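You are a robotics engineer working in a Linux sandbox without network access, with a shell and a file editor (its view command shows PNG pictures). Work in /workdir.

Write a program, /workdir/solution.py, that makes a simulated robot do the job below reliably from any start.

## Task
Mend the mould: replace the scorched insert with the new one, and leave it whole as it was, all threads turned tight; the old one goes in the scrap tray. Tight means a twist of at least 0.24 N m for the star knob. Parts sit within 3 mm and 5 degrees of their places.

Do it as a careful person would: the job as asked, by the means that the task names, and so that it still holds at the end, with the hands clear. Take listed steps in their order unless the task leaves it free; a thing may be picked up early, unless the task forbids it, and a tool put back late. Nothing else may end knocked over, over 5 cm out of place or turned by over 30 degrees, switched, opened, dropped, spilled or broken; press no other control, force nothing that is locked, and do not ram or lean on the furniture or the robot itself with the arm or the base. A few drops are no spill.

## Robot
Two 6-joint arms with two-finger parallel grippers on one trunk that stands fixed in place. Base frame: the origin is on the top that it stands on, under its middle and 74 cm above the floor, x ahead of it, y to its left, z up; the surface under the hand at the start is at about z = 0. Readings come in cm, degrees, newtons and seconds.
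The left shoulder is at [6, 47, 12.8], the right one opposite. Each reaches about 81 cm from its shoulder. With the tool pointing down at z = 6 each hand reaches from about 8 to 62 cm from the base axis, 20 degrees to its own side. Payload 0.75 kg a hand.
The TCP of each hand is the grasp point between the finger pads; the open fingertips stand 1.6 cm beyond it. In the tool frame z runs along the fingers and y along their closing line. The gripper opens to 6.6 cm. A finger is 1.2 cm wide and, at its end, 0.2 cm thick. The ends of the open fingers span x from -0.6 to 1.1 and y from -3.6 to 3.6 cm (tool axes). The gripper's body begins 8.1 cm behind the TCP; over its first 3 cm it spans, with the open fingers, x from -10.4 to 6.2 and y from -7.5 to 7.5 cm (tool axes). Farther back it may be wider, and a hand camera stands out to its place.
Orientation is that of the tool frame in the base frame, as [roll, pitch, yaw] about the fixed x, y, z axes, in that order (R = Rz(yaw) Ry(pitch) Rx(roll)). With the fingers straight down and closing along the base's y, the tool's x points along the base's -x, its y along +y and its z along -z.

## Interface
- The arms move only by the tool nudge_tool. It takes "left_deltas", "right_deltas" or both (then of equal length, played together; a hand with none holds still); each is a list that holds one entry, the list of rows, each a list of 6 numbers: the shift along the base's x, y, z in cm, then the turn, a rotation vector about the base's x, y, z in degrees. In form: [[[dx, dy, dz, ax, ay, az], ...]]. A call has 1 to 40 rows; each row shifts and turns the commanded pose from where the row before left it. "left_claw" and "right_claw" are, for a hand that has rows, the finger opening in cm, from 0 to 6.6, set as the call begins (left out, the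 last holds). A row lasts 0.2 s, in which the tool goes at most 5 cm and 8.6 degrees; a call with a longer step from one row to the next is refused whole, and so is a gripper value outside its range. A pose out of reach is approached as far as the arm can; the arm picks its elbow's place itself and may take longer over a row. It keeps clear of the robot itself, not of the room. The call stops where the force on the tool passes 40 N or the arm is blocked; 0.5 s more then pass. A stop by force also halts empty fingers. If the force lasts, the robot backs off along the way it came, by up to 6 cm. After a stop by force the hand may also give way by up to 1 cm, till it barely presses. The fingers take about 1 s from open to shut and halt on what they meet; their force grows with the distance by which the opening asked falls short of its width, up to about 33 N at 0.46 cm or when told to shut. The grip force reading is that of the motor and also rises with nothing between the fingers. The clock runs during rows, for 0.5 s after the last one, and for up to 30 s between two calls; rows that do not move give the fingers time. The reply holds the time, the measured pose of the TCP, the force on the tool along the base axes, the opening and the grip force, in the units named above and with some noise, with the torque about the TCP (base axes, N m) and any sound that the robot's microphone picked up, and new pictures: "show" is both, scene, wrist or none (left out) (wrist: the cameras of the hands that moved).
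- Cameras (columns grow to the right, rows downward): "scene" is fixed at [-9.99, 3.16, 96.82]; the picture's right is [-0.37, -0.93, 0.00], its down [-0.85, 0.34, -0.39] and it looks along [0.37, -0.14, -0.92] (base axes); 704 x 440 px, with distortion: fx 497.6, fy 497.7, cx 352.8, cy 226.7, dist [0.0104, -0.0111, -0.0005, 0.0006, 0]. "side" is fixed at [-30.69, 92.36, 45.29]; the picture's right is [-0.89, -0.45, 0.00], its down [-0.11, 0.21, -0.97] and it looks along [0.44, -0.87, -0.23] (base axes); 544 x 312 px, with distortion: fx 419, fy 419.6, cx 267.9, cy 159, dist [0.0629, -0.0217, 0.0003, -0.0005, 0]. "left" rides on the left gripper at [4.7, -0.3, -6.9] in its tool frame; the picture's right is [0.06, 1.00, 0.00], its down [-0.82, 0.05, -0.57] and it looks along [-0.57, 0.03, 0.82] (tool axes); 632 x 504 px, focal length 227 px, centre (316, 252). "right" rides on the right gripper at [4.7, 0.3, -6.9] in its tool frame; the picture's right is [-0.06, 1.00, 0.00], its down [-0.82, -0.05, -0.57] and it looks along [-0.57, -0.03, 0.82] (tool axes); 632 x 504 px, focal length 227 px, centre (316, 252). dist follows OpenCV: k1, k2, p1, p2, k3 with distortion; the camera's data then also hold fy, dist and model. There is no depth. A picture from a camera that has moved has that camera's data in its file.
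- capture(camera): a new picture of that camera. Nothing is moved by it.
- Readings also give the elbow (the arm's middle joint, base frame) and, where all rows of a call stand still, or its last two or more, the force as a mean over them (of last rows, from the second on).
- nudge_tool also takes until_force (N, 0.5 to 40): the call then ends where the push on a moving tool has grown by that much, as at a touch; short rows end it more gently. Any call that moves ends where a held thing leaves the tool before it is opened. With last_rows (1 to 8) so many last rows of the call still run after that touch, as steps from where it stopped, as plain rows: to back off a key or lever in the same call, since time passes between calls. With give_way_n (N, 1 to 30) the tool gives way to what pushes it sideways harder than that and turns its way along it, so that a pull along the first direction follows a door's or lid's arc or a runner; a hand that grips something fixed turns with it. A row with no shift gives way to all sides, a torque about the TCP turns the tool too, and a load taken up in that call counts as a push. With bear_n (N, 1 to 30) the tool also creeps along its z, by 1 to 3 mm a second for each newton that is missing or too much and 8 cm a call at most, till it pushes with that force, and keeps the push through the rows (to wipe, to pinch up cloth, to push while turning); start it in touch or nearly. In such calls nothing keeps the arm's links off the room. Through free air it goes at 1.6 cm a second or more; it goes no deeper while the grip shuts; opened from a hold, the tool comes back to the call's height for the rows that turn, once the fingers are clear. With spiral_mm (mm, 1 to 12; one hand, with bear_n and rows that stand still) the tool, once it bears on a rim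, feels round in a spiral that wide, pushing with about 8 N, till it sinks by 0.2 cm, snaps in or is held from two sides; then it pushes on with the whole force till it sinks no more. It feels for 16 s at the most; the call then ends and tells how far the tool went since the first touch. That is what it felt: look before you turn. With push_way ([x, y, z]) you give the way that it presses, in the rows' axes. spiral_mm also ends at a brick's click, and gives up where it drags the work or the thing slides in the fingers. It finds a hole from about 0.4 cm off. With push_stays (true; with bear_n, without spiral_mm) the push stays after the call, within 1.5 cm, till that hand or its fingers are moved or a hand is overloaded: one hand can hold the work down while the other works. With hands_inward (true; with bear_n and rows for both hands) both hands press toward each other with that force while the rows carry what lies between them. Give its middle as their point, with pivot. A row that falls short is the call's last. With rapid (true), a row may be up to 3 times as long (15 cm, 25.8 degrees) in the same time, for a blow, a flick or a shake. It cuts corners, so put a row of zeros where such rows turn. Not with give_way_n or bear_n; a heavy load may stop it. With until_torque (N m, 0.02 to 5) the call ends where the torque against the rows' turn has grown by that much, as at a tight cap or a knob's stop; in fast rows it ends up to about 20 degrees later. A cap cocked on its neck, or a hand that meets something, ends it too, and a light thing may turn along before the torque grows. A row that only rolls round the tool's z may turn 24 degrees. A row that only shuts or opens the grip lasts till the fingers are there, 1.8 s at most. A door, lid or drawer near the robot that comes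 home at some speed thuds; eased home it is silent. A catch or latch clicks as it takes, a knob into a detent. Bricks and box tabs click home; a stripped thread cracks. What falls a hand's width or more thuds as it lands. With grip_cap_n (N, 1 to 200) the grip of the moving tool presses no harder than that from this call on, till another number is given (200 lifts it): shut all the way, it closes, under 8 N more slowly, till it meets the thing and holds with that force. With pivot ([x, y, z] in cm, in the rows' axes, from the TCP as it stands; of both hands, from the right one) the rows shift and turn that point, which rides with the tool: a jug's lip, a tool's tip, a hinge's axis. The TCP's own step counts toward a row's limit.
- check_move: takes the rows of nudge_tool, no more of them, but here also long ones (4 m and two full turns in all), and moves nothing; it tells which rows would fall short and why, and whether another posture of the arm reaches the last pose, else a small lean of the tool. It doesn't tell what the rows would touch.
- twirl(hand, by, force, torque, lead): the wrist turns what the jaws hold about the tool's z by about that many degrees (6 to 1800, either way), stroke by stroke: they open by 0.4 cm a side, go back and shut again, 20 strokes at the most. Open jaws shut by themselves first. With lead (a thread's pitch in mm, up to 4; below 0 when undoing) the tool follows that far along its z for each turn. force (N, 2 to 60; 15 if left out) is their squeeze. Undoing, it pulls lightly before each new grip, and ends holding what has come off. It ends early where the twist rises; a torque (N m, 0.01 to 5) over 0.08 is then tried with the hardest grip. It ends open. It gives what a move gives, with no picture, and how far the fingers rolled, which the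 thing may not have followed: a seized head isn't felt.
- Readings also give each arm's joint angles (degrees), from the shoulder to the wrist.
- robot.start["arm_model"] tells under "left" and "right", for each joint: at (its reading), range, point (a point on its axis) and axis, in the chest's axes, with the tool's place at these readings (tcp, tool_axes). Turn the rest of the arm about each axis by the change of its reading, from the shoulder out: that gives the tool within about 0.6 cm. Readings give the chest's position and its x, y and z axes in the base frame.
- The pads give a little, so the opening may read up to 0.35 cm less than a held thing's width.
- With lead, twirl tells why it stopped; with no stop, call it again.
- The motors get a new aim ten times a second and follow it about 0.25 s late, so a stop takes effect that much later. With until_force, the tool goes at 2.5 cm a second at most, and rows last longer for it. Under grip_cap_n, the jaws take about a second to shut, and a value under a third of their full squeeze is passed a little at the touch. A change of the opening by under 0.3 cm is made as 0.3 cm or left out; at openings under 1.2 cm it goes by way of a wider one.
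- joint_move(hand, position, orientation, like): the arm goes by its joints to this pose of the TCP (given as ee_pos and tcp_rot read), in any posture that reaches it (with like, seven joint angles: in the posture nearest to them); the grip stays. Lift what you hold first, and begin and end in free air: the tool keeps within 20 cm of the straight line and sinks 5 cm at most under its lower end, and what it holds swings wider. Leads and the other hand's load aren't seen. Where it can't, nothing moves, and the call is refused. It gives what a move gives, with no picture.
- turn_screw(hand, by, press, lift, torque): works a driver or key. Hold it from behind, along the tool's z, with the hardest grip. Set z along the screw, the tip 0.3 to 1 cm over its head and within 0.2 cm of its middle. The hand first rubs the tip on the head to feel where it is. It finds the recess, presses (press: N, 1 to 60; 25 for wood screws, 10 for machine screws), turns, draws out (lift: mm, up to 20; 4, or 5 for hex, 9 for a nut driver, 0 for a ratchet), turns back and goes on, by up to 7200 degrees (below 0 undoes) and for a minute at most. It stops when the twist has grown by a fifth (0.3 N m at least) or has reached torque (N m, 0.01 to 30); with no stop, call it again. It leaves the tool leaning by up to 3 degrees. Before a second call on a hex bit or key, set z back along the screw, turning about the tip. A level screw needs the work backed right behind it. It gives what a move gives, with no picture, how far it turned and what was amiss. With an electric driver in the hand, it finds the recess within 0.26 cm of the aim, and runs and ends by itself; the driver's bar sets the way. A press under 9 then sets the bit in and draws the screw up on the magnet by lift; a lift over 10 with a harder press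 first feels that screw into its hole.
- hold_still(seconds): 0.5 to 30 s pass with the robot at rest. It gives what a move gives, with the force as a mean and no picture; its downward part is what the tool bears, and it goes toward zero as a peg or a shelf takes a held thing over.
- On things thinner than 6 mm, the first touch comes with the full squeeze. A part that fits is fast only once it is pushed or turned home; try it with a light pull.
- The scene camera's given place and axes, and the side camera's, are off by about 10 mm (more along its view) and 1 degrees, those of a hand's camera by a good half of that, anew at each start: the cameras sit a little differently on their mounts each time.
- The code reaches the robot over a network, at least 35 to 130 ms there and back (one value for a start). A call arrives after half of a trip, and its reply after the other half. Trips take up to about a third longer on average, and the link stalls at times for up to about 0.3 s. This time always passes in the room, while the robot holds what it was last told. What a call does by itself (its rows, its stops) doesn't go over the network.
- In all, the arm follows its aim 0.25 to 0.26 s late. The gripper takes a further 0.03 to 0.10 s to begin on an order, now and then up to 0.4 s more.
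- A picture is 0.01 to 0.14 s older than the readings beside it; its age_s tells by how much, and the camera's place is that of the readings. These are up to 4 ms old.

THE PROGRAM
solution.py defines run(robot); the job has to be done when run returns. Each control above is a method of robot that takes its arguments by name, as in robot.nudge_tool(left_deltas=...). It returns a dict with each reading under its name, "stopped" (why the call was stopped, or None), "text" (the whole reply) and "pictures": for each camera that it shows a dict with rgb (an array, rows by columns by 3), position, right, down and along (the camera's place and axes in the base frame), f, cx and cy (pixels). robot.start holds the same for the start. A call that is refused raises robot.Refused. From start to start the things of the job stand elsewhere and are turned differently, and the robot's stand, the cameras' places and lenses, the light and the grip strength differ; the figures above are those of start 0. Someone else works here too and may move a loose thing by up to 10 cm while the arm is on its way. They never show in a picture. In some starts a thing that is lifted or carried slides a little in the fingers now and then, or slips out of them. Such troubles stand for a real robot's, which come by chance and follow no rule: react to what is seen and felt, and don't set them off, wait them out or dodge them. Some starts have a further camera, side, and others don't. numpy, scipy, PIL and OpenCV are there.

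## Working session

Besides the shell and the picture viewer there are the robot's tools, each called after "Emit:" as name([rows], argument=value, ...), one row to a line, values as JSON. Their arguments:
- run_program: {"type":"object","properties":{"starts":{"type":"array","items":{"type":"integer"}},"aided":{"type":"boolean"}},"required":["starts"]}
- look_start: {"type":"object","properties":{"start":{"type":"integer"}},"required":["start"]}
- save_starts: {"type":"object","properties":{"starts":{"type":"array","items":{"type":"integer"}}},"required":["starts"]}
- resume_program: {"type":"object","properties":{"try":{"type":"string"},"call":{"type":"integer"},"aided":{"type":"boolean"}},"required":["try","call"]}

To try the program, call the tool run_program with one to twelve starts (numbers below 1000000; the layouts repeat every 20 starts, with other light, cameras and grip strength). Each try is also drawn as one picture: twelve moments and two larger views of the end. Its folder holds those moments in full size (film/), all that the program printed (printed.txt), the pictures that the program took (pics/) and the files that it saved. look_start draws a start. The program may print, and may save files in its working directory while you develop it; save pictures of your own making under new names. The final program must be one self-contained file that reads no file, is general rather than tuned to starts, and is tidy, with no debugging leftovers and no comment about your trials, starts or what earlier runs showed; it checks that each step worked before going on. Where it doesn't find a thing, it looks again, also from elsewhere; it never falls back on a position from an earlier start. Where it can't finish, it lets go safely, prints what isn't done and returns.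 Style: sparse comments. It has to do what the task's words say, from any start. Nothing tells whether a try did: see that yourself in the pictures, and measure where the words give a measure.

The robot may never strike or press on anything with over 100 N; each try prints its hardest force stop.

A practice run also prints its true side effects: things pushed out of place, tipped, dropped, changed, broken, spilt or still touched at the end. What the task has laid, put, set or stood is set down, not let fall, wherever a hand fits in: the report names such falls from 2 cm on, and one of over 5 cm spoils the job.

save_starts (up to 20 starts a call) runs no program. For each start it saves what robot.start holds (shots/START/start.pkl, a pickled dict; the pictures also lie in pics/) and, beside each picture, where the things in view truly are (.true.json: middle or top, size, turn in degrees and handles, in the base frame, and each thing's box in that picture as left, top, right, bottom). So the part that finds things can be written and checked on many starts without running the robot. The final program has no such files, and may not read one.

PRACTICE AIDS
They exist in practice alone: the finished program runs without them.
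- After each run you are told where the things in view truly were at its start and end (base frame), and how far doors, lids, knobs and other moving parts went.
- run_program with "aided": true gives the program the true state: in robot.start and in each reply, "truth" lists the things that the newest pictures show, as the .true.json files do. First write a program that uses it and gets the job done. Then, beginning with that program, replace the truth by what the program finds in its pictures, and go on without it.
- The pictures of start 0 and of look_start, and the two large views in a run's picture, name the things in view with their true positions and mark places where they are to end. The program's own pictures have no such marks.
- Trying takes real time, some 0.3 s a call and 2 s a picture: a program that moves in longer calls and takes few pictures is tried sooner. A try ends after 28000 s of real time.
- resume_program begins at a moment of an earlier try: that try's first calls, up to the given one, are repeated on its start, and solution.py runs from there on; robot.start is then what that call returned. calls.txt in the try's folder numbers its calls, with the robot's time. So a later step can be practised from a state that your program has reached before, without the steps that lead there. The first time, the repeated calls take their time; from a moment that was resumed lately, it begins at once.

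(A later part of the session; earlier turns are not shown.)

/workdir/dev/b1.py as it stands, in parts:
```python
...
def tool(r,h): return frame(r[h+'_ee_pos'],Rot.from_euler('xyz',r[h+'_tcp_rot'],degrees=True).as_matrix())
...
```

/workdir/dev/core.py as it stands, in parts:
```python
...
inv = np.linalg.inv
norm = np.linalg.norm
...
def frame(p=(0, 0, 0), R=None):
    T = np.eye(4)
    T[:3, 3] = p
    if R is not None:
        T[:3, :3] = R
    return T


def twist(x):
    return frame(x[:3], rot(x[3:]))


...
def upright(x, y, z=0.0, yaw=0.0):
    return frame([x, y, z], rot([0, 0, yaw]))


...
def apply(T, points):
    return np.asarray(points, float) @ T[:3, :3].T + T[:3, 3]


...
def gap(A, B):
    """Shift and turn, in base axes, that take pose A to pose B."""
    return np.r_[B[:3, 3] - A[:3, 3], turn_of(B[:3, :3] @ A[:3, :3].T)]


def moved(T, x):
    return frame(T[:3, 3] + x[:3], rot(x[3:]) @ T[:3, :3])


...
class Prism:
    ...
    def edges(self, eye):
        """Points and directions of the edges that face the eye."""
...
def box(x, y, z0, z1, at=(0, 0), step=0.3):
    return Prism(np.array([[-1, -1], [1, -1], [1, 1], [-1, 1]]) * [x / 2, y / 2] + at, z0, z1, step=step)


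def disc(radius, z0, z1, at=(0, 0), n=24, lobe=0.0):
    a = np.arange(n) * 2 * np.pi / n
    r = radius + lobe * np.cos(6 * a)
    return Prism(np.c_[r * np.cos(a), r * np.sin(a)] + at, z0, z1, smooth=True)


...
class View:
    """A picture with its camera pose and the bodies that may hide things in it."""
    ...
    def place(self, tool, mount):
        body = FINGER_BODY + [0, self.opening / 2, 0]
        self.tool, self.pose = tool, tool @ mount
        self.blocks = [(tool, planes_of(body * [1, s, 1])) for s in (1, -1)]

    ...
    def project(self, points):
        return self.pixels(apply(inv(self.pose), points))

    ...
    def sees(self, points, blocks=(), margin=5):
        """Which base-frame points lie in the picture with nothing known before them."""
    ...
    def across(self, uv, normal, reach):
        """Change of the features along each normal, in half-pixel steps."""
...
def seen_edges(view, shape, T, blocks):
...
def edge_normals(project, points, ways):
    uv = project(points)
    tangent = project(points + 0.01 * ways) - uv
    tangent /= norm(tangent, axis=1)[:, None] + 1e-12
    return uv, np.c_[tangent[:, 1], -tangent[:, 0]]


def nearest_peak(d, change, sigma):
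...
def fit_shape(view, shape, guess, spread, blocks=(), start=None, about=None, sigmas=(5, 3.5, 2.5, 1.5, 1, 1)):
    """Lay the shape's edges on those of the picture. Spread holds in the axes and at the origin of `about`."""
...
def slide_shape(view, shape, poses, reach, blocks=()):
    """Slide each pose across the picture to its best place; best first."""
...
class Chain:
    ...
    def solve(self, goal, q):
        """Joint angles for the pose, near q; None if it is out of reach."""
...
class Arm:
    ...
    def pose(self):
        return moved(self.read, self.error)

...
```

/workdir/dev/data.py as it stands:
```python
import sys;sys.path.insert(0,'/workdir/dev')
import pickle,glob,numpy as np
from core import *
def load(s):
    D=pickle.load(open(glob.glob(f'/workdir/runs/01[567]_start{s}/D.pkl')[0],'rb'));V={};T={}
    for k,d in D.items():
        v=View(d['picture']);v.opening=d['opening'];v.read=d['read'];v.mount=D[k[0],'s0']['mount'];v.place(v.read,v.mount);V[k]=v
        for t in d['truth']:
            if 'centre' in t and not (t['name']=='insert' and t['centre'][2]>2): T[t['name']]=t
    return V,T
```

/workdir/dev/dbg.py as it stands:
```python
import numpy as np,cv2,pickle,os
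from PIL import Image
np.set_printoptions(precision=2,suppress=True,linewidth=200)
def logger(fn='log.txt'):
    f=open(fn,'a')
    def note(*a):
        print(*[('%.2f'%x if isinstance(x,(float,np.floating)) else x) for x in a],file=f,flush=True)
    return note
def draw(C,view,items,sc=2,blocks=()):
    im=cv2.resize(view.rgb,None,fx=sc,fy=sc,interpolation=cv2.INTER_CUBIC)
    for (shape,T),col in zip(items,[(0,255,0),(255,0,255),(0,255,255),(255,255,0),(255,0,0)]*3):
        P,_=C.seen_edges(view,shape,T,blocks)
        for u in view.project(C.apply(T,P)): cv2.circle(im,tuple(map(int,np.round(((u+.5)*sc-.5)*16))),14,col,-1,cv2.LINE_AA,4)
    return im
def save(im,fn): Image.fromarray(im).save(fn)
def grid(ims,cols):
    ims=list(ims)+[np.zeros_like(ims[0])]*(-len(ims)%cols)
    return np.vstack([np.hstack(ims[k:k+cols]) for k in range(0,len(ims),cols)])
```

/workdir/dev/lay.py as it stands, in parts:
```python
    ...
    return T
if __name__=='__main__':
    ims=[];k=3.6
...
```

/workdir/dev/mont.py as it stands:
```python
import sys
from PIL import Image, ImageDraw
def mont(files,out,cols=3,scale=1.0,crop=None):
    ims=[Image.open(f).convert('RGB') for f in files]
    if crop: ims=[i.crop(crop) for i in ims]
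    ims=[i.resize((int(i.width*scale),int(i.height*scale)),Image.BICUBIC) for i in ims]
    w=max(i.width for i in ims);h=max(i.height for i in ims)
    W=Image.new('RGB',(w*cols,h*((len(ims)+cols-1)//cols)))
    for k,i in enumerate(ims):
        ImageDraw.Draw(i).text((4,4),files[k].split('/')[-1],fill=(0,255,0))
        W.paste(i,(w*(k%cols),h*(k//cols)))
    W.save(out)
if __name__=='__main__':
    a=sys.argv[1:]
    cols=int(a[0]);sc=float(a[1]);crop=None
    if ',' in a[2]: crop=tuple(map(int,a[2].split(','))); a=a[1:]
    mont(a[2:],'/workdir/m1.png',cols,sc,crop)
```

View /workdir/m1.png

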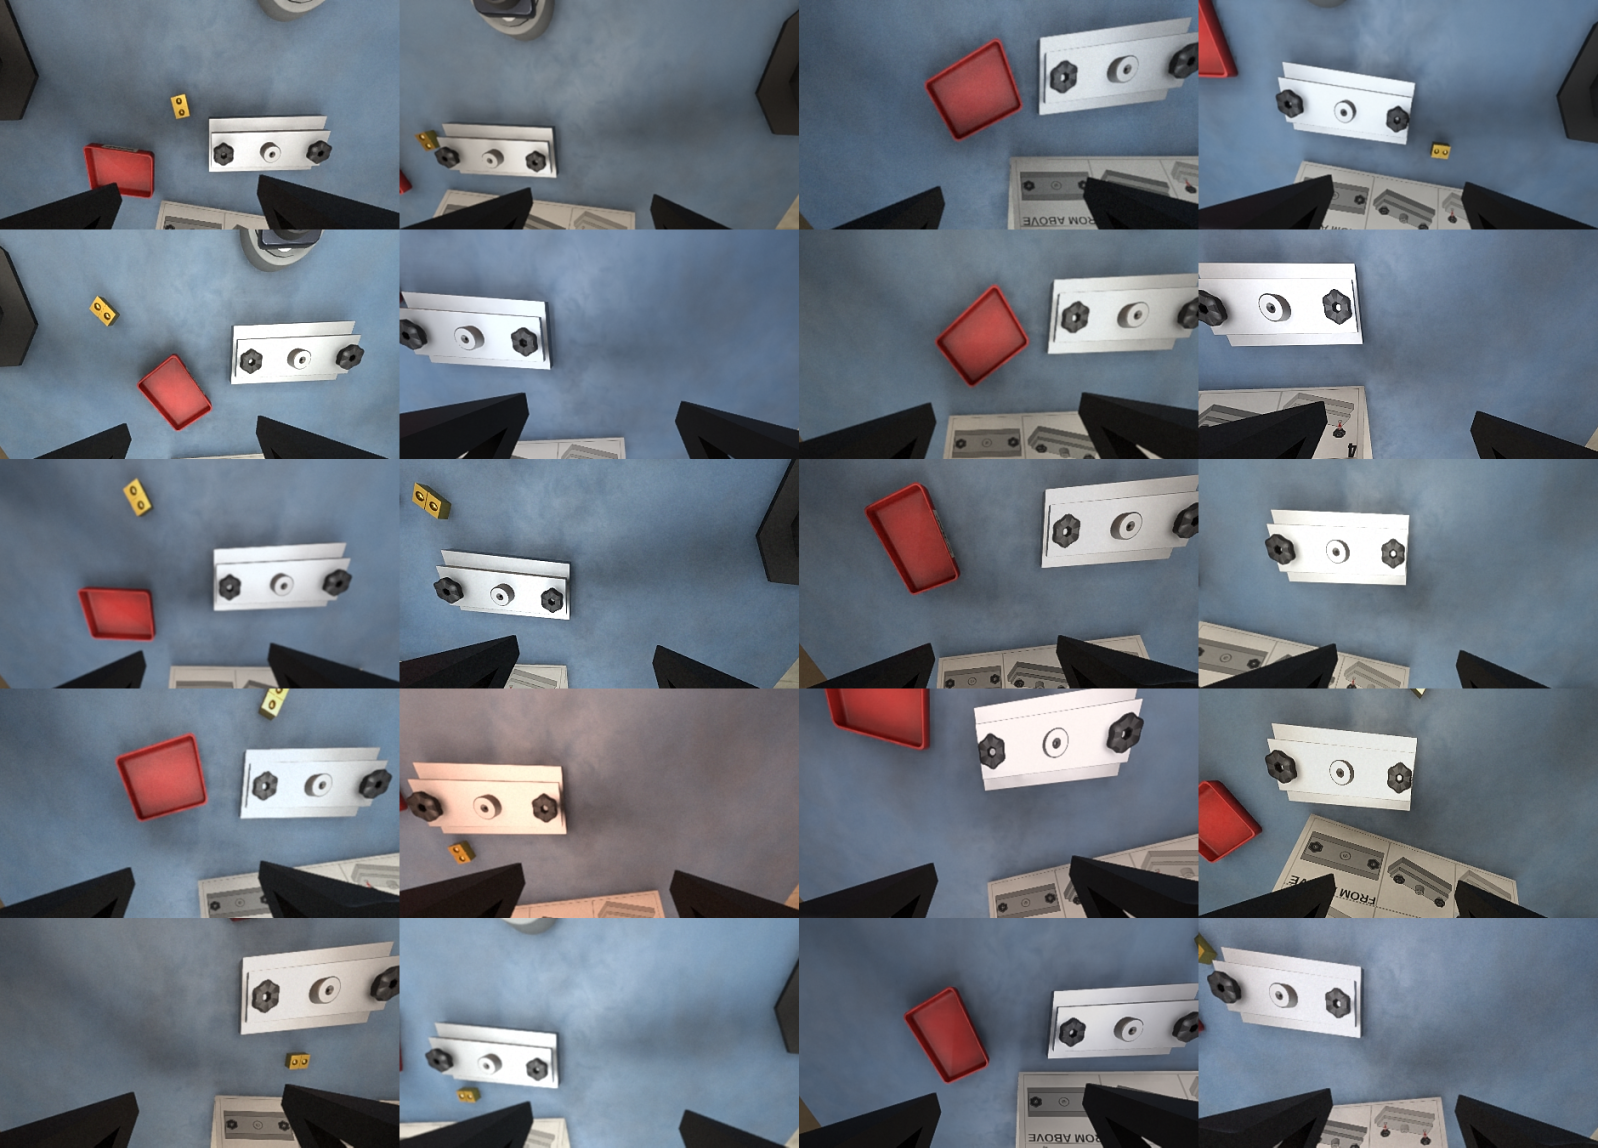

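```bash
cd /workdir; python3 - <<'E'
import sys;sys.path.insert(0,'dev')
from data import *
import dbg
ims=[]
def chroma(v):
    c=np.log(cv2.GaussianBlur(v.rgb.astype(np.float32),(0,0),1.2)+8)
    return np.dstack([c.mean(2),c[...,0]-c[...,2],c[...,1]-c[...,2]])
for s in range(40,60):
    V,T=load(s)
    side='left' if s%2 else 'right'
    G=np.mgrid[4:24:1.,-30:31:1.].reshape(2,-1).T;G=np.c_[G,np.zeros(len(G))]
    v=V[side,'s0'];ok=v.sees(G);uv=v.project(G[ok]).astype(int);c=chroma(v)[uv[:,1],uv[:,0]]
    tab=np.median(c,0);print(s,tab,np.percentile(c-tab,[3,20,80],axis=0).T.round(2).tolist())
    k=(side,'s0' if T['mould top plate']['centre'][0]<23 else 's1')
    d=chroma(V[k])-tab
    im=np.dstack([128+d[...,1]*200,128+d[...,2]*300,128+d[...,0]*90]).clip(0,255).astype(np.uint8)
    ims.append(im[:270,80:550])
dbg.save(cv2.resize(dbg.grid(ims,4),None,fx=.85,fy=.85,interpolation=cv2.INTER_AREA),'m1.png')
E
```

```text
40 [ 4.92 -0.21 -0.1 ] [[-0.48, -0.23, 0.05], [-0.11, -0.07, 0.04], [-0.05, -0.03, 0.02]]
41 [ 4.83 -0.18 -0.08] [[-0.34, -0.16, 0.09], [-0.06, -0.03, 0.03], [-0.03, -0.01, 0.01]]
42 [ 4.89 -0.34 -0.16] [[-0.3, -0.14, 0.07], [-0.11, -0.06, 0.03], [-0.05, -0.02, 0.01]]
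43 [ 4.89 -0.32 -0.16] [[-0.53, -0.21, 0.12], [-0.09, -0.04, 0.26], [-0.03, -0.02, 0.12]]
44 [ 5.04 -0.23 -0.1 ] [[-0.55, -0.17, 0.12], [-0.12, -0.08, 0.23], [-0.05, -0.03, 0.1]]
45 [ 4.95 -0.33 -0.17] [[-0.37, -0.18, 0.07], [-0.06, -0.03, 0.02], [-0.03, -0.02, 0.01]]
46 [ 4.77 -0.23 -0.1 ] [[-0.27, -0.13, 0.05], [-0.11, -0.07, 0.02], [-0.05, -0.02, 0.01]]
47 [ 4.9  -0.29 -0.15] [[-0.51, -0.15, 0.07], [-0.05, -0.02, 0.02], [-0.03, -0.01, 0.01]]
48 [ 4.9  -0.27 -0.13] [[-0.23, -0.09, 0.06], [-0.1, -0.05, 0.04], [-0.04, -0.02, 0.02]]
49 [ 4.87 -0.29 -0.13] [[-0.57, -0.18, 0.12], [-0.07, -0.04, 0.24], [-0.03, -0.02, 0.08]]
50 [ 4.78 -0.2  -0.09] [[-0.42, -0.16, 0.08], [-0.12, -0.07, 0.03], [-0.05, -0.03, 0.02]]
51 [ 4.87 -0.23 -0.1 ] [[-0.28, -0.13, 0.07], [-0.05, -0.03, 0.03], [-0.03, -0.01, 0.01]]
52 [ 4.94 -0.27 -0.12] [[-0.36, -0.13, 0.07], [-0.11, -0.06, 0.03], [-0.04, -0.02, 0.02]]
53 [ 4.96  0.07 -0.01] [[-0.32, -0.14, 0.05], [-0.06, -0.03, 0.02], [-0.03, -0.01, 0.01]]
54 [ 4.76 -0.2  -0.12] [[-0.51, -0.19, 0.08], [-0.1, -0.07, 0.09], [-0.04, -0.02, 0.04]]
55 [ 4.87 -0.18 -0.07] [[-0.26, -0.11, 0.07], [-0.06, -0.03, 0.03], [-0.03, -0.01, 0.01]]
56 [ 4.85 -0.14 -0.07] [[-0.38, -0.15, 0.08], [-0.12, -0.08, 0.04], [-0.05, -0.03, 0.02]]
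57 [ 5.1  -0.25 -0.12] [[-0.63, -0.2, 0.11], [-0.07, -0.03, 0.18], [-0.03, -0.01, 0.02]]
58 [ 4.78 -0.28 -0.15] [[-0.28, -0.14, 0.06], [-0.11, -0.06, 0.02], [-0.05, -0.02, 0.01]]
59 [ 4.92 -0.25 -0.14] [[-0.34, -0.15, 0.07], [-0.06, -0.03, 0.02], [-0.03, -0.01, 0.01]]
```

View /workdir/m1.png

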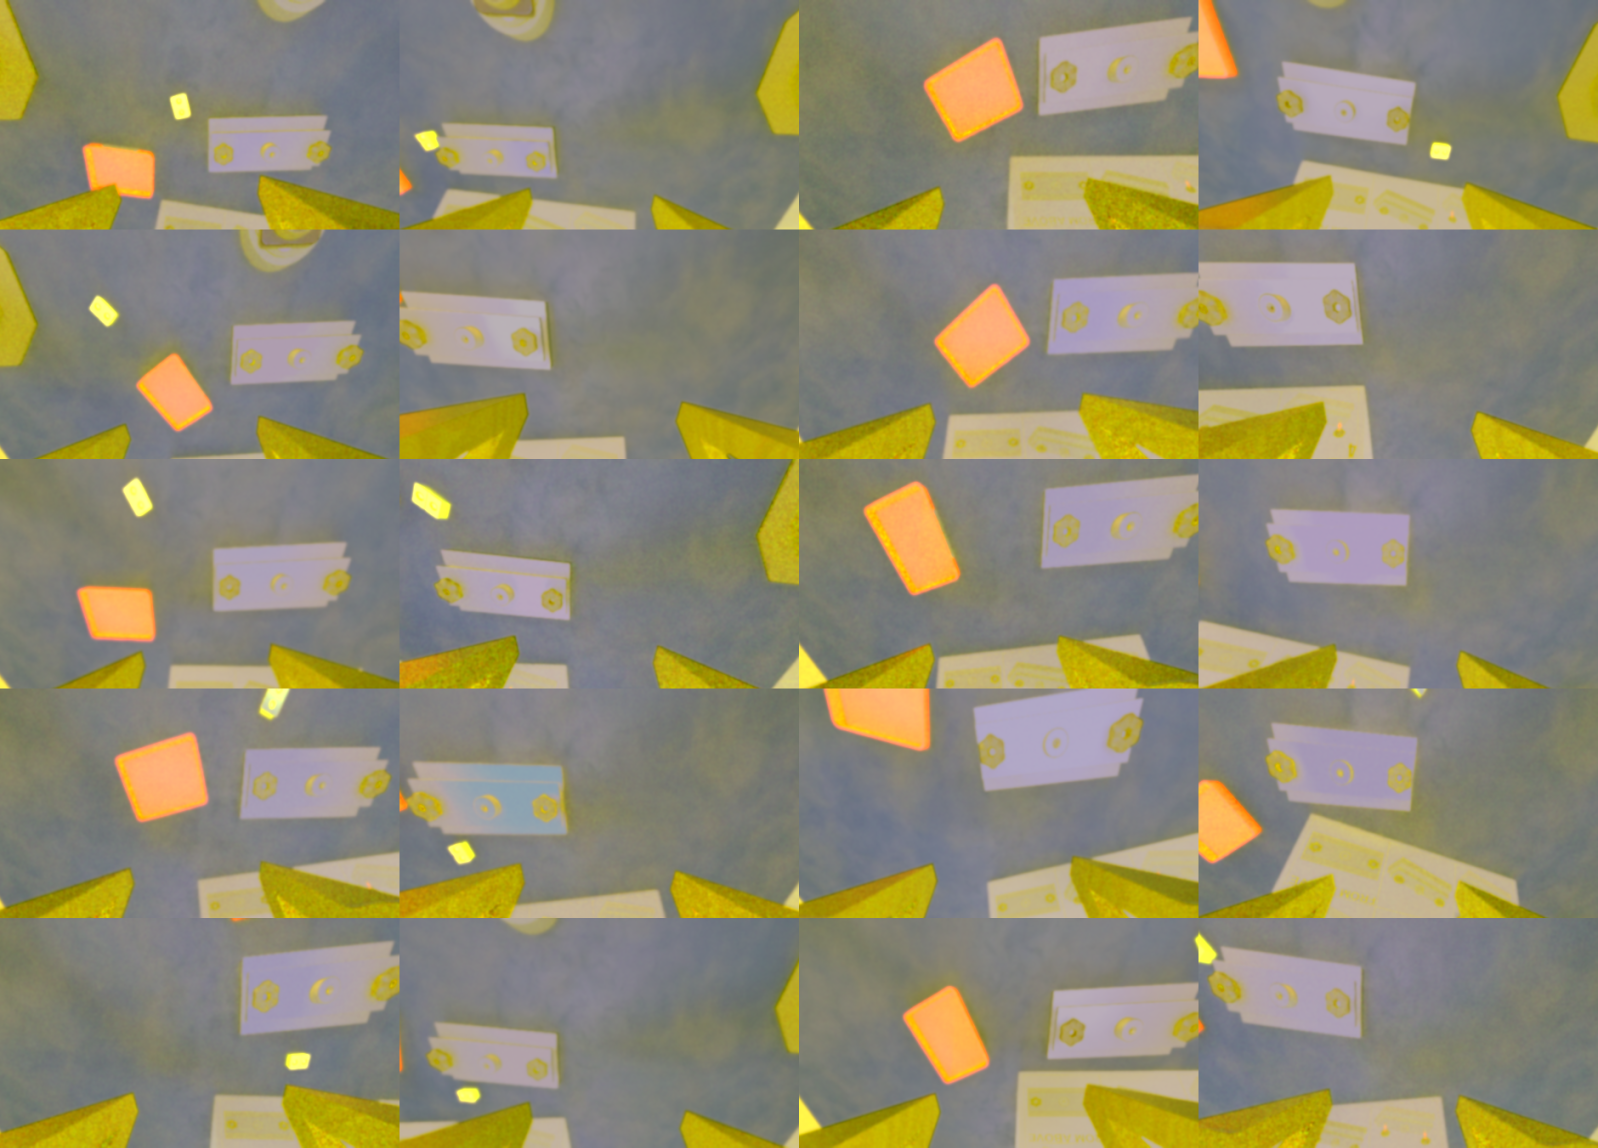

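```bash
cd /workdir; ls runs/0{08,09,10,11,12,13}_start0/v_*.png | sed 's/runs.//;s/_start0.v_/:/;s/.png//' | tr '\n' ' '; python3 dev/mont.py 3 1 60,0,570,340 runs/013_start0/v_k{0,1,2,3,4,5}.png $(ls runs/0{09,10,11,12}_start0/v_n[0-4].png | head -5) $(ls runs/*_start0/v_t1.png | head -1)
```

```text
008:knobL_table 008:knobL_up 008:knob_over 008:knob_table 008:knob_up 009:pl15 009:pl5 009:pl9 009:plgrip 009:pllift 009:plover 009:pltable 009:plup 010:e1 010:e2 010:e3 010:g0 010:g1 010:g2 010:g3 010:leaf 010:o1 010:o2 010:o3 010:o4 010:o5 010:t0 010:t1 011:done 011:i0a 011:i0b 011:i1a 011:i1b 011:i1c 011:i2a 011:i2b 011:i2c 011:i3a 011:i3b 011:i3c 011:i4a 011:i4b 011:n0 011:n1 011:n2 011:n3 011:n4 012:p0 012:p0a 012:p0b 012:p1a 012:p1b 012:p2a 012:p2b 012:p3a 012:p3b 012:p4a 012:p4b 013:k0 013:k1 013:k2 013:k3 013:k4 013:k5 ls: cannot access 'runs/009_start0/v_n[0-4].png': No such file or directory
ls: cannot access 'runs/010_start0/v_n[0-4].png': No such file or directory
ls: cannot access 'runs/012_start0/v_n[0-4].png': No such file or directory
```

View /workdir/m1.png

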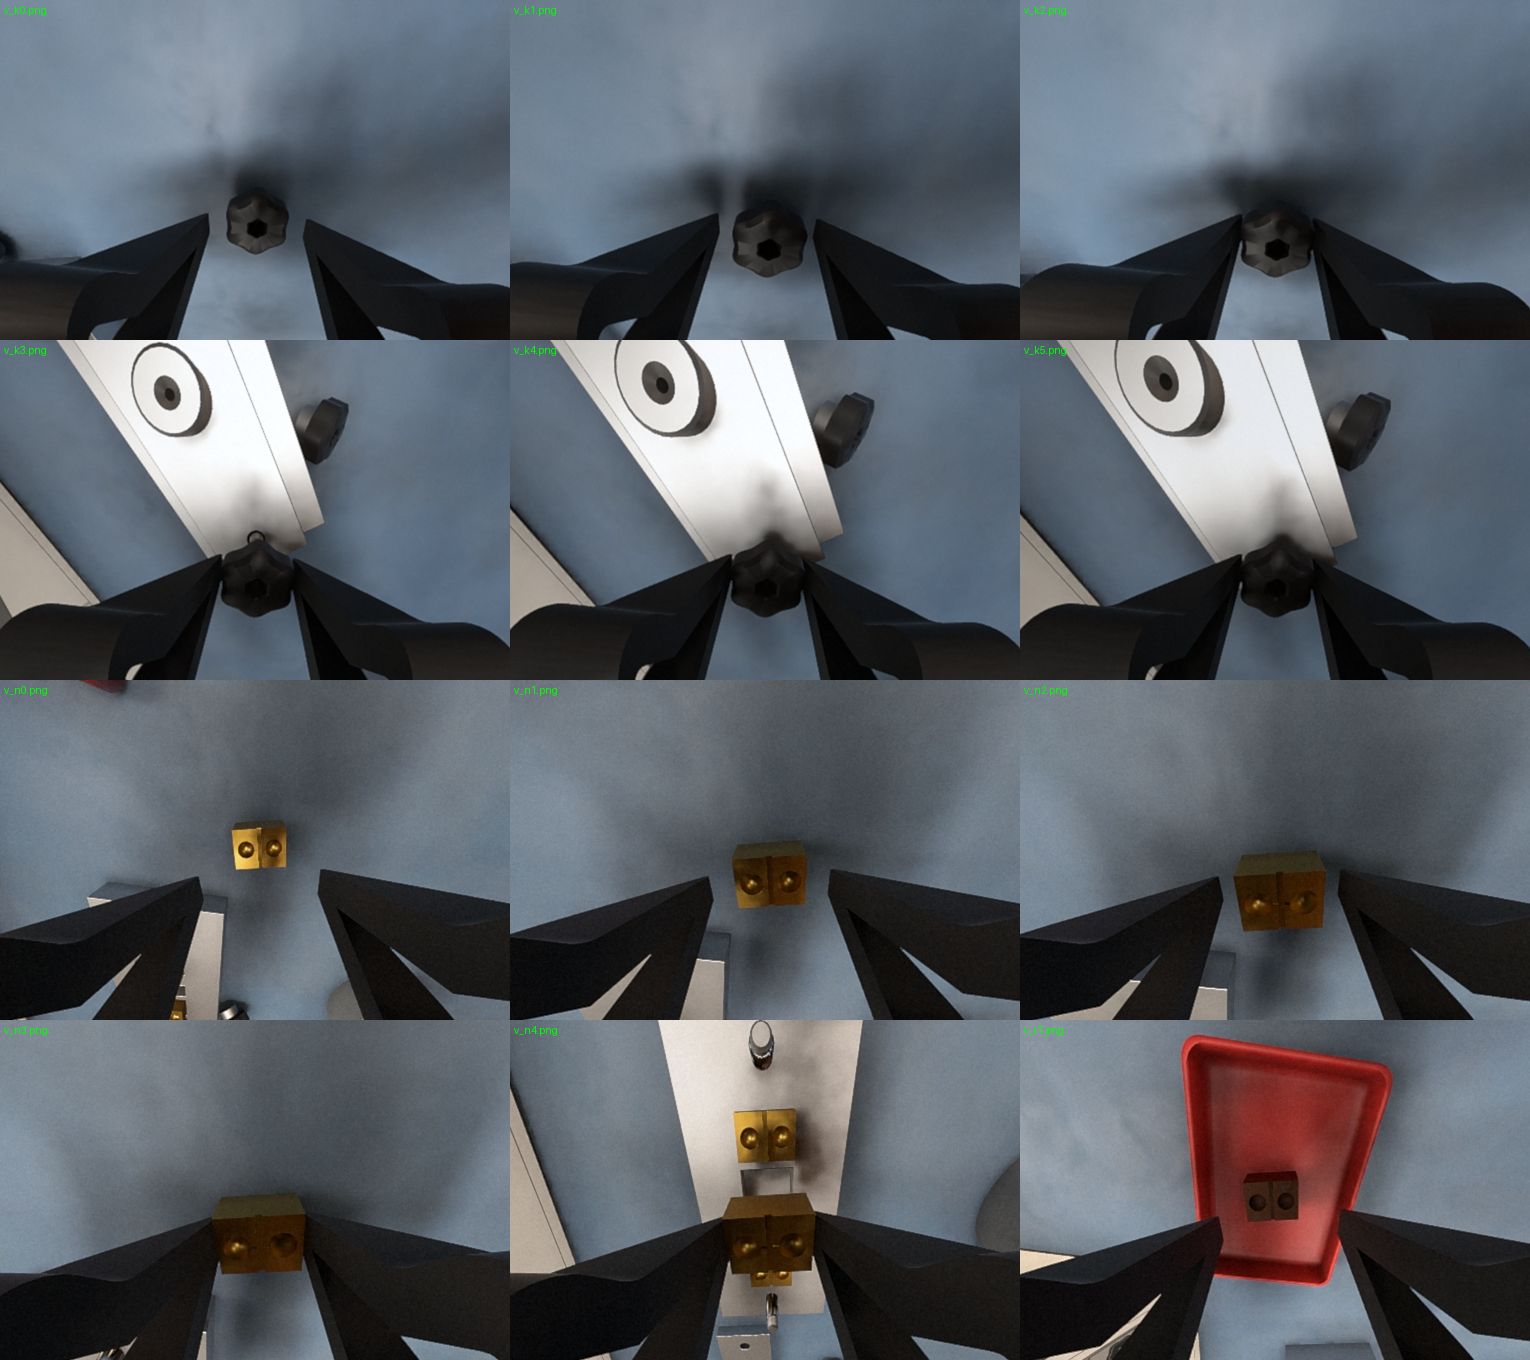

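```bash
cd /workdir; cat > dev/rect.py <<'E'
import sys;sys.path.insert(0,'/workdir/dev')
from core import *
import pickle,dbg,glob
def load(fn):
    if ':' in fn: fn='/workdir/runs/%s_start0/v_%s.pkl'%tuple(fn.split(':'))
    d=pickle.load(open(fn,'rb'));T=d['pose']
    v=View(dict(rgb=d['rgb'],f=d['f'],cx=d['centre'][0]+.5,cy=d['centre'][1]+.5,right=T[:3,0],down=T[:3,1],along=T[:3,2],position=T[:3,3]));v.d=d;v.opening=d['opening'];v.mount=inv(d['tool'])@T;v.place(d['tool'],v.mount);return v
def rect(v,o,a,b,ha,hb,px=100,gamma=1,tick=0.5):
    A,B=np.meshgrid(np.arange(-ha,ha,1/px),np.arange(-hb,hb,1/px))
    P=np.array(o)+A[...,None]*np.array(a)+B[...,None]*np.array(b)
    uv=v.project(P).astype(np.float32);im=cv2.remap(v.rgb,uv[...,0],uv[...,1],cv2.INTER_CUBIC)
    im=(255*(im/255.)**gamma).astype(np.uint8)
    for x in np.arange(-int(ha/tick),int(ha/tick)+1)*tick:
        for y in np.arange(-int(hb/tick),int(hb/tick)+1)*tick:
            cv2.circle(im,(int(round((x+ha)*px)),int(round((y+hb)*px))),2 if (x or y) else 4,(0,255,0),-1)
    return im
E
python3 - <<'E'
import sys;sys.path.insert(0,'dev')
import data,rect,dbg
from core import *
ims=[]
sh=[box(9,19,0,2.6),box(5.6,18.4,3.8,5.2)]
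for s,k in ((43,'m1'),(45,'m1'),(51,'m1'),(44,'m0')):
    V,T=data.load(s);v=V['left',k];c=T['mould top plate']['centre'];M=upright(c[0],c[1])
    st=slide_shape(v,sh,[M@twist(np.array([0,0,0,0,0,y])) for y in (-6,-3,0,3,6)],55)[:3]
    f=max((fit_shape(v,sh,M,[1,1,1,4,4,4],start=t,about=frame(v.tool[:3,3])) for t in st),key=lambda f:f.match);print(f.match)
    v.place(inv(f.pose)@v.tool,v.mount)
    ims+=[rect.rect(v,[0,0,7.5],[0,1,0],[1,0,0],2,2,gamma=1),rect.rect(v,[0,7.4,7.3],[0,1,0],[1,0,0],2,2,gamma=.5)]
dbg.save(dbg.grid(ims,4),'m1.png')
E
```

```text
0.5006930232048035
0.5832663774490356
0.5505036115646362
0.4522712230682373
```

View /workdir/m1.png

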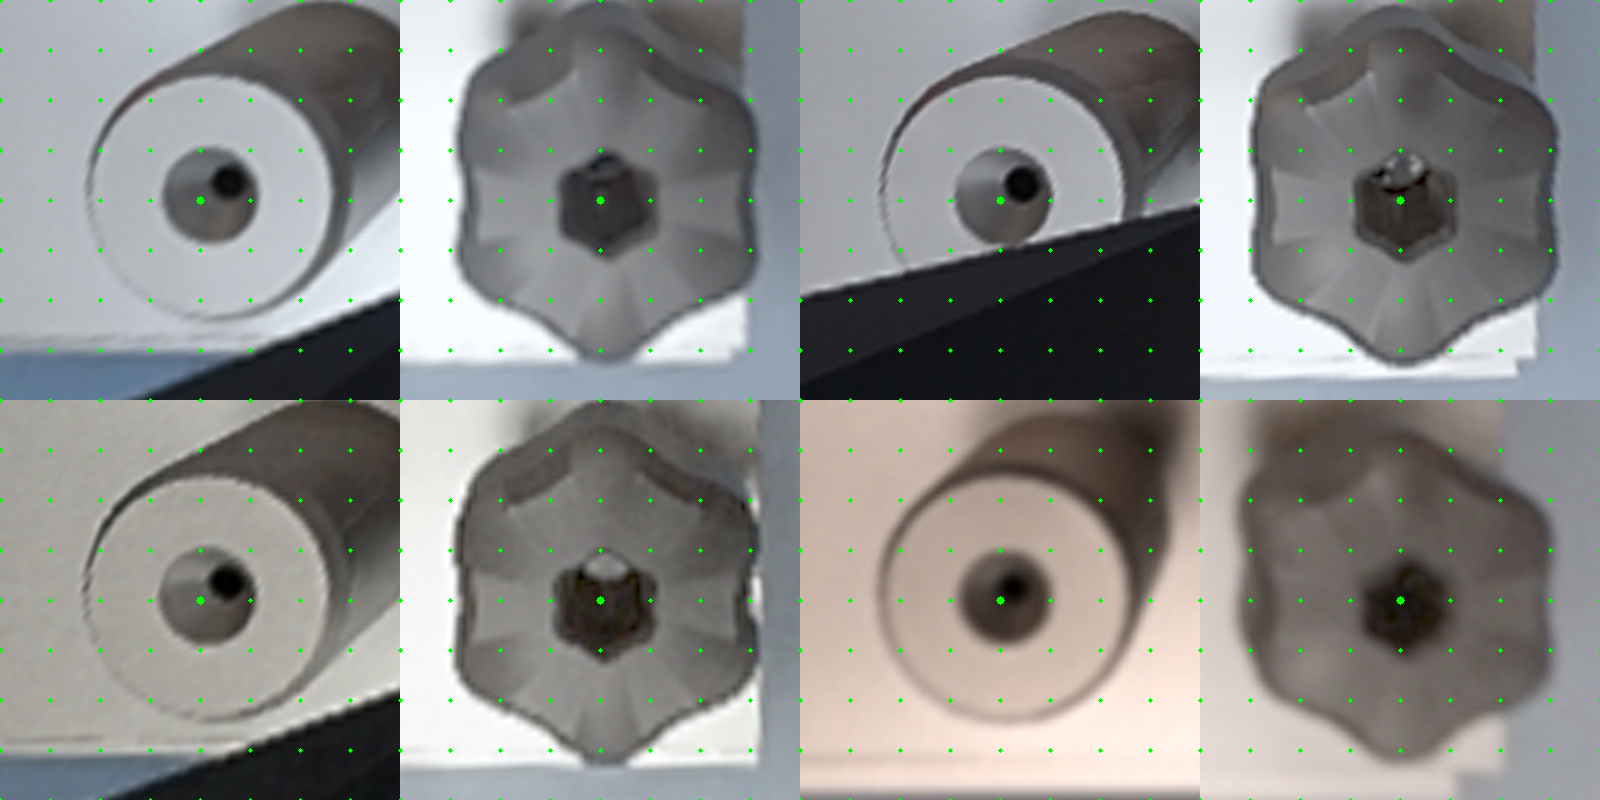

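```bash
cd /workdir; cat > dev/refine.py <<'E'
import sys;sys.path.insert(0,'/workdir/dev')
import data,rect,dbg,pickle
from core import *
P0=dict(bw=9,bl=19,bz=2.6,pw=5.6,pl=18.4,pz0=3.8,pz1=5.2,br=1.38,bz1=7.25,tr=1.2,tz=7.42,cr=.47,ky=7.4,kr=1.56,kl=.09,kz0=6.35,kz1=7.2,hr=.53,hz=7.45,ur=1.0)
def model(p):
    sh=[box(p['bw'],p['bl'],0,p['bz']),box(p['pw'],p['pl'],p['pz0'],p['pz1']),disc(p['br'],p['pz1'],p['bz1']),disc(p['tr'],p['tz']-.01,p['tz']),disc(p['cr'],p['tz']-.01,p['tz'],n=12)]
    for s in (1,-1):
        at=(0,s*p['ky']);sh+=[disc(p['kr'],p['kz0'],p['kz1'],at,36,p['kl']),disc(p['hr'],p['hz']-.01,p['hz'],at,6),disc(p['ur'],p['pz1'],p['kz0'],at)]
    return sh
if __name__=='__main__':
    sh=model(P0);W=[]
    for s in range(40,60):
        V,T=data.load(s);c=T['mould top plate']['centre'];M=upright(c[0],c[1])
        for a in ('left','right'):
            err=None
            for k in ('m0','m1','m2'):
                v=V[a,k]
                if err is None:
                    st=slide_shape(v,sh,[M@twist(np.array([0,0,0,0,0,y])) for y in (-6,-3,0,3,6)],58)[:3]
                    f=max((fit_shape(v,sh,M,[1,1,1,4,4,4],start=t,about=frame(v.tool[:3,3])) for t in st),key=lambda f:f.match)
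                else:
                    v.place(moved(v.read,err),v.mount);f=fit_shape(v,sh,M,[.3,.3,.3,1,1,1],about=frame(v.tool[:3,3]))
                true=M@inv(f.pose)@v.tool;err=gap(v.read,true);print(s,a,k,err,round(f.match,2),f.count)
                v.place(inv(M)@true,v.mount);v.maps=(None,);v.tag=(s,a,k);v.err=err
                if s%2==(a=='left'): W.append(v)
    for v in W: v.rgb=None
    pickle.dump([(v.tag,v.tool) for v in W],open('/workdir/dev/W.pkl','wb'))
    p=dict(P0);names=[n for n in p if n not in('bl',)]
    for it in range(3):
        sh=model(p);H=np.eye(len(names))*1/.1**2;g=np.zeros(len(names))
        for v in W:
            f=fit_shape(v,sh,np.eye(4),[.3,.3,.3,1,1,1],about=frame(v.tool[:3,3]),sigmas=(1.5,1,1));v.place(inv(f.pose)@v.tool,v.mount)
            eye=v.pose[:3,3];E=[q.edges(eye) for q in sh];pts=np.vstack([e[0] for e in E]);ways=np.vstack([e[1] for e in E])
            sp,_=seen_edges(v,sh,np.eye(4),());S={tuple(x) for x in sp};ok=np.array([tuple(x) in S for x in pts])
            uv,n=edge_normals(v.project,pts[ok],ways[ok]);d,ch=v.across(uv,n,4);off,w=nearest_peak(d,norm(ch,axis=2),1.5);w=w/(1+(off/.8)**2)
            J=[((v.project(apply(twist(1e-3*e),pts[ok]))-uv)*n).sum(1)*1e3 for e in np.eye(6)]
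            for nm in names:
                q=dict(p);q[nm]+=1e-5;p2=np.vstack([x.edges(eye)[0] for x in model(q)])
                J.append(((v.project(p2[ok])-uv)*n).sum(1)*1e5 if len(p2)==len(pts) else np.zeros(len(uv)))
            J=np.array(J).T;J[abs(J)>1e3]=0;A=J.T@(J*w[:,None]);b=J.T@(w*off);K=np.linalg.solve(A[:6,:6]+1e-3*np.eye(6),A[:6,6:]).T
            H+=A[6:,6:]-K@A[:6,6:];g+=b[6:]-K@b[:6]
        d=np.linalg.solve(H,g)
        for nm,x in zip(names,d): p[nm]+=x
        print({k:round(float(x),3) for k,x in p.items()})
E
time python3 dev/refine.py > /tmp/o.txt; tail -3 /tmp/o.txt; head -120 /tmp/o.txt | awk 'NR%1==0' | cut -c1-80 | head -60
```

```text
{'bw': 9.01, 'bl': 19.0, 'bz': 2.603, 'pw': 5.588, 'pl': 18.399, 'pz0': 3.823, 'pz1': 5.254, 'br': 1.355, 'bz1': 7.334, 'tr': 1.211, 'tz': 7.486, 'cr': 0.475, 'ky': 7.411, 'kr': 1.582, 'kl': 0.1, 'kz0': 6.305, 'kz1': 7.285, 'hr': 0.519, 'hz': 7.512, 'ur': 0.994}
{'bw': 9.011, 'bl': 19.0, 'bz': 2.629, 'pw': 5.58, 'pl': 18.395, 'pz0': 3.85, 'pz1': 5.284, 'br': 1.348, 'bz1': 7.378, 'tr': 1.214, 'tz': 7.527, 'cr': 0.477, 'ky': 7.413, 'kr': 1.587, 'kl': 0.104, 'kz0': 6.322, 'kz1': 7.328, 'hr': 0.514, 'hz': 7.545, 'ur': 0.983}
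{'bw': 9.011, 'bl': 19.0, 'bz': 2.655, 'pw': 5.576, 'pl': 18.394, 'pz0': 3.872, 'pz1': 5.307, 'br': 1.346, 'bz1': 7.41, 'tr': 1.215, 'tz': 7.558, 'cr': 0.477, 'ky': 7.413, 'kr': 1.589, 'kl': 0.105, 'kz0': 6.347, 'kz1': 7.358, 'hr': 0.509, 'hz': 7.567, 'ur': 0.974}
40 left m0 [-0.2   0.07  0.06 -0.29  1.    1.66] 0.52 484
40 left m1 [-0.17  0.04  0.02 -0.32  1.09  1.91] 0.5 454
40 left m2 [-0.15  0.06  0.02 -0.22  0.83  1.8 ] 0.42 602
40 right m0 [-0.04 -0.34  0.2   0.11  1.02  1.79] 0.52 461
40 right m1 [-0.01 -0.33  0.14  0.16  0.99  1.69] 0.49 417
40 right m2 [ 0.02 -0.31  0.15  0.06  1.16  1.65] 0.42 606
41 left m0 [-0.21 -0.1   0.21 -1.2   1.04 -0.94] 0.54 478
41 left m1 [-0.23 -0.11  0.18 -1.35  0.95 -0.69] 0.52 507
41 left m2 [-0.24 -0.07  0.19 -1.33  1.23 -0.73] 0.4 601
41 right m0 [-0.14 -0.89  0.21 -0.29  4.47 -4.65] 0.47 462
41 right m1 [-0.15 -0.84  0.23  0.05  4.45 -5.14] 0.45 409
41 right m2 [-0.13 -0.82  0.26 -0.02  4.78 -5.3 ] 0.34 604
42 left m0 [-0.32  0.1   0.27 -1.29  2.52 -3.58] 0.58 439
42 left m1 [-0.31  0.06  0.22 -1.48  2.43 -3.17] 0.54 380
42 left m2 [-0.28  0.11  0.22 -1.44  2.36 -3.2 ] 0.48 602
42 right m0 [-0.34  0.28  0.29  2.03  0.5  -2.54] 0.49 485
42 right m1 [-0.35  0.33  0.28  2.04  0.47 -2.72] 0.52 479
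42 right m2 [-0.31  0.34  0.31  2.24  0.54 -2.73] 0.38 600
43 left m0 [-0.16 -0.18 -0.32 -0.24 -0.88  3.76] 0.5 481
43 left m1 [-0.14 -0.11 -0.3  -0.36 -0.97  3.75] 0.47 491
43 left m2 [-0.12 -0.11 -0.3  -0.5  -0.73  3.75] 0.42 607
43 right m0 [-0.5   0.43  0.04  1.59  0.21 -0.54] 0.53 467
43 right m1 [-0.49  0.41  0.01  1.62  0.16 -0.65] 0.51 489
43 right m2 [-0.46  0.39  0.04  1.62  0.32 -0.7 ] 0.41 600
44 left m0 [ 0.34 -0.71 -0.09  0.46 -6.09 -2.8 ] 0.44 491
44 left m1 [ 0.29 -0.7  -0.06  0.66 -6.08 -3.61] 0.45 452
44 left m2 [ 0.35 -0.71 -0.1   0.32 -5.67 -3.65] 0.36 598
44 right m0 [-0.44  0.07  0.08  1.34  1.76  1.33] 0.54 465
44 right m1 [-0.41  0.09  0.03  1.23  1.73  0.98] 0.53 495
44 right m2 [-0.38  0.08  0.06  1.07  1.68  0.92] 0.44 608
45 left m0 [-0.3  -0.59  0.2  -1.2  -1.32 -0.28] 0.52 449
45 left m1 [-0.3  -0.58  0.19 -1.23 -1.38 -0.35] 0.52 351
45 left m2 [-0.23 -0.55  0.16 -1.3  -1.55 -0.39] 0.44 600
45 right m0 [ 0.07  0.09 -0.03 -0.59 -1.67  3.07] 0.53 440
45 right m1 [ 0.05  0.07 -0.   -0.61 -1.55  3.28] 0.54 378
45 right m2 [ 0.14  0.01 -0.03 -0.34 -1.28  3.32] 0.4 602
46 left m0 [-0.31 -0.29 -0.23 -1.16 -0.48  0.71] 0.5 449
46 left m1 [-0.26 -0.24 -0.19 -1.15 -0.53  0.81] 0.49 358
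46 left m2 [-0.27 -0.24 -0.2  -1.43 -0.4   0.9 ] 0.39 600
46 right m0 [ 0.23 -0.9   0.19 -0.89  3.54  0.98] 0.45 421
46 right m1 [ 0.14 -0.88  0.14 -0.71  3.38  0.55] 0.48 345
46 right m2 [ 0.19 -0.91  0.19 -0.57  3.74  0.45] 0.37 607
47 left m0 [ 0.33  0.59  0.01  2.92 -0.74 -4.88] 0.56 441
47 left m1 [ 0.36  0.54 -0.02  3.21 -0.51 -5.11] 0.56 317
47 left m2 [ 0.46  0.56 -0.04  3.04 -0.57 -5.25] 0.46 601
47 right m0 [-0.2   0.27  0.18  1.19 -0.3  -1.61] 0.51 487
47 right m1 [-0.18  0.33  0.13  1.04 -0.38 -1.7 ] 0.48 522
47 right m2 [-0.16  0.28  0.15  1.35 -0.16 -1.69] 0.4 603
48 left m0 [-0.2   0.27 -0.05 -0.89  2.74  0.88] 0.49 455
48 left m1 [-0.2   0.25 -0.05 -1.1   2.77  1.41] 0.49 395
48 left m2 [-0.18  0.26 -0.04 -1.25  2.81  1.38] 0.37 602
48 right m0 [ 0.08  0.04 -0.32 -0.87 -1.39  0.92] 0.46 488
48 right m1 [ 0.07 -0.02 -0.31 -0.73 -1.33  1.11] 0.46 477
48 right m2 [ 0.02 -0.01 -0.26 -0.45 -0.93  1.07] 0.34 600
49 left m0 [ 0.32  0.38 -0.13  1.77 -1.43  0.63] 0.55 491
49 left m1 [ 0.35  0.38 -0.17  1.76 -1.28  0.39] 0.55 464
49 left m2 [ 0.45  0.41 -0.2   1.91 -1.16  0.33] 0.47 602
49 right m0 [ 0.03  0.36 -0.3  -0.24 -2.7   0.19] 0.49 481
49 right m1 [ 0.03  0.33 -0.29 -0.42 -2.6   0.5 ] 0.49 341
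49 right m2 [ 0.07  0.32 -0.3  -0.51 -2.64  0.48] 0.38 601
real	0m52.634s
user	0m51.994s
sys	0m0.800s
```

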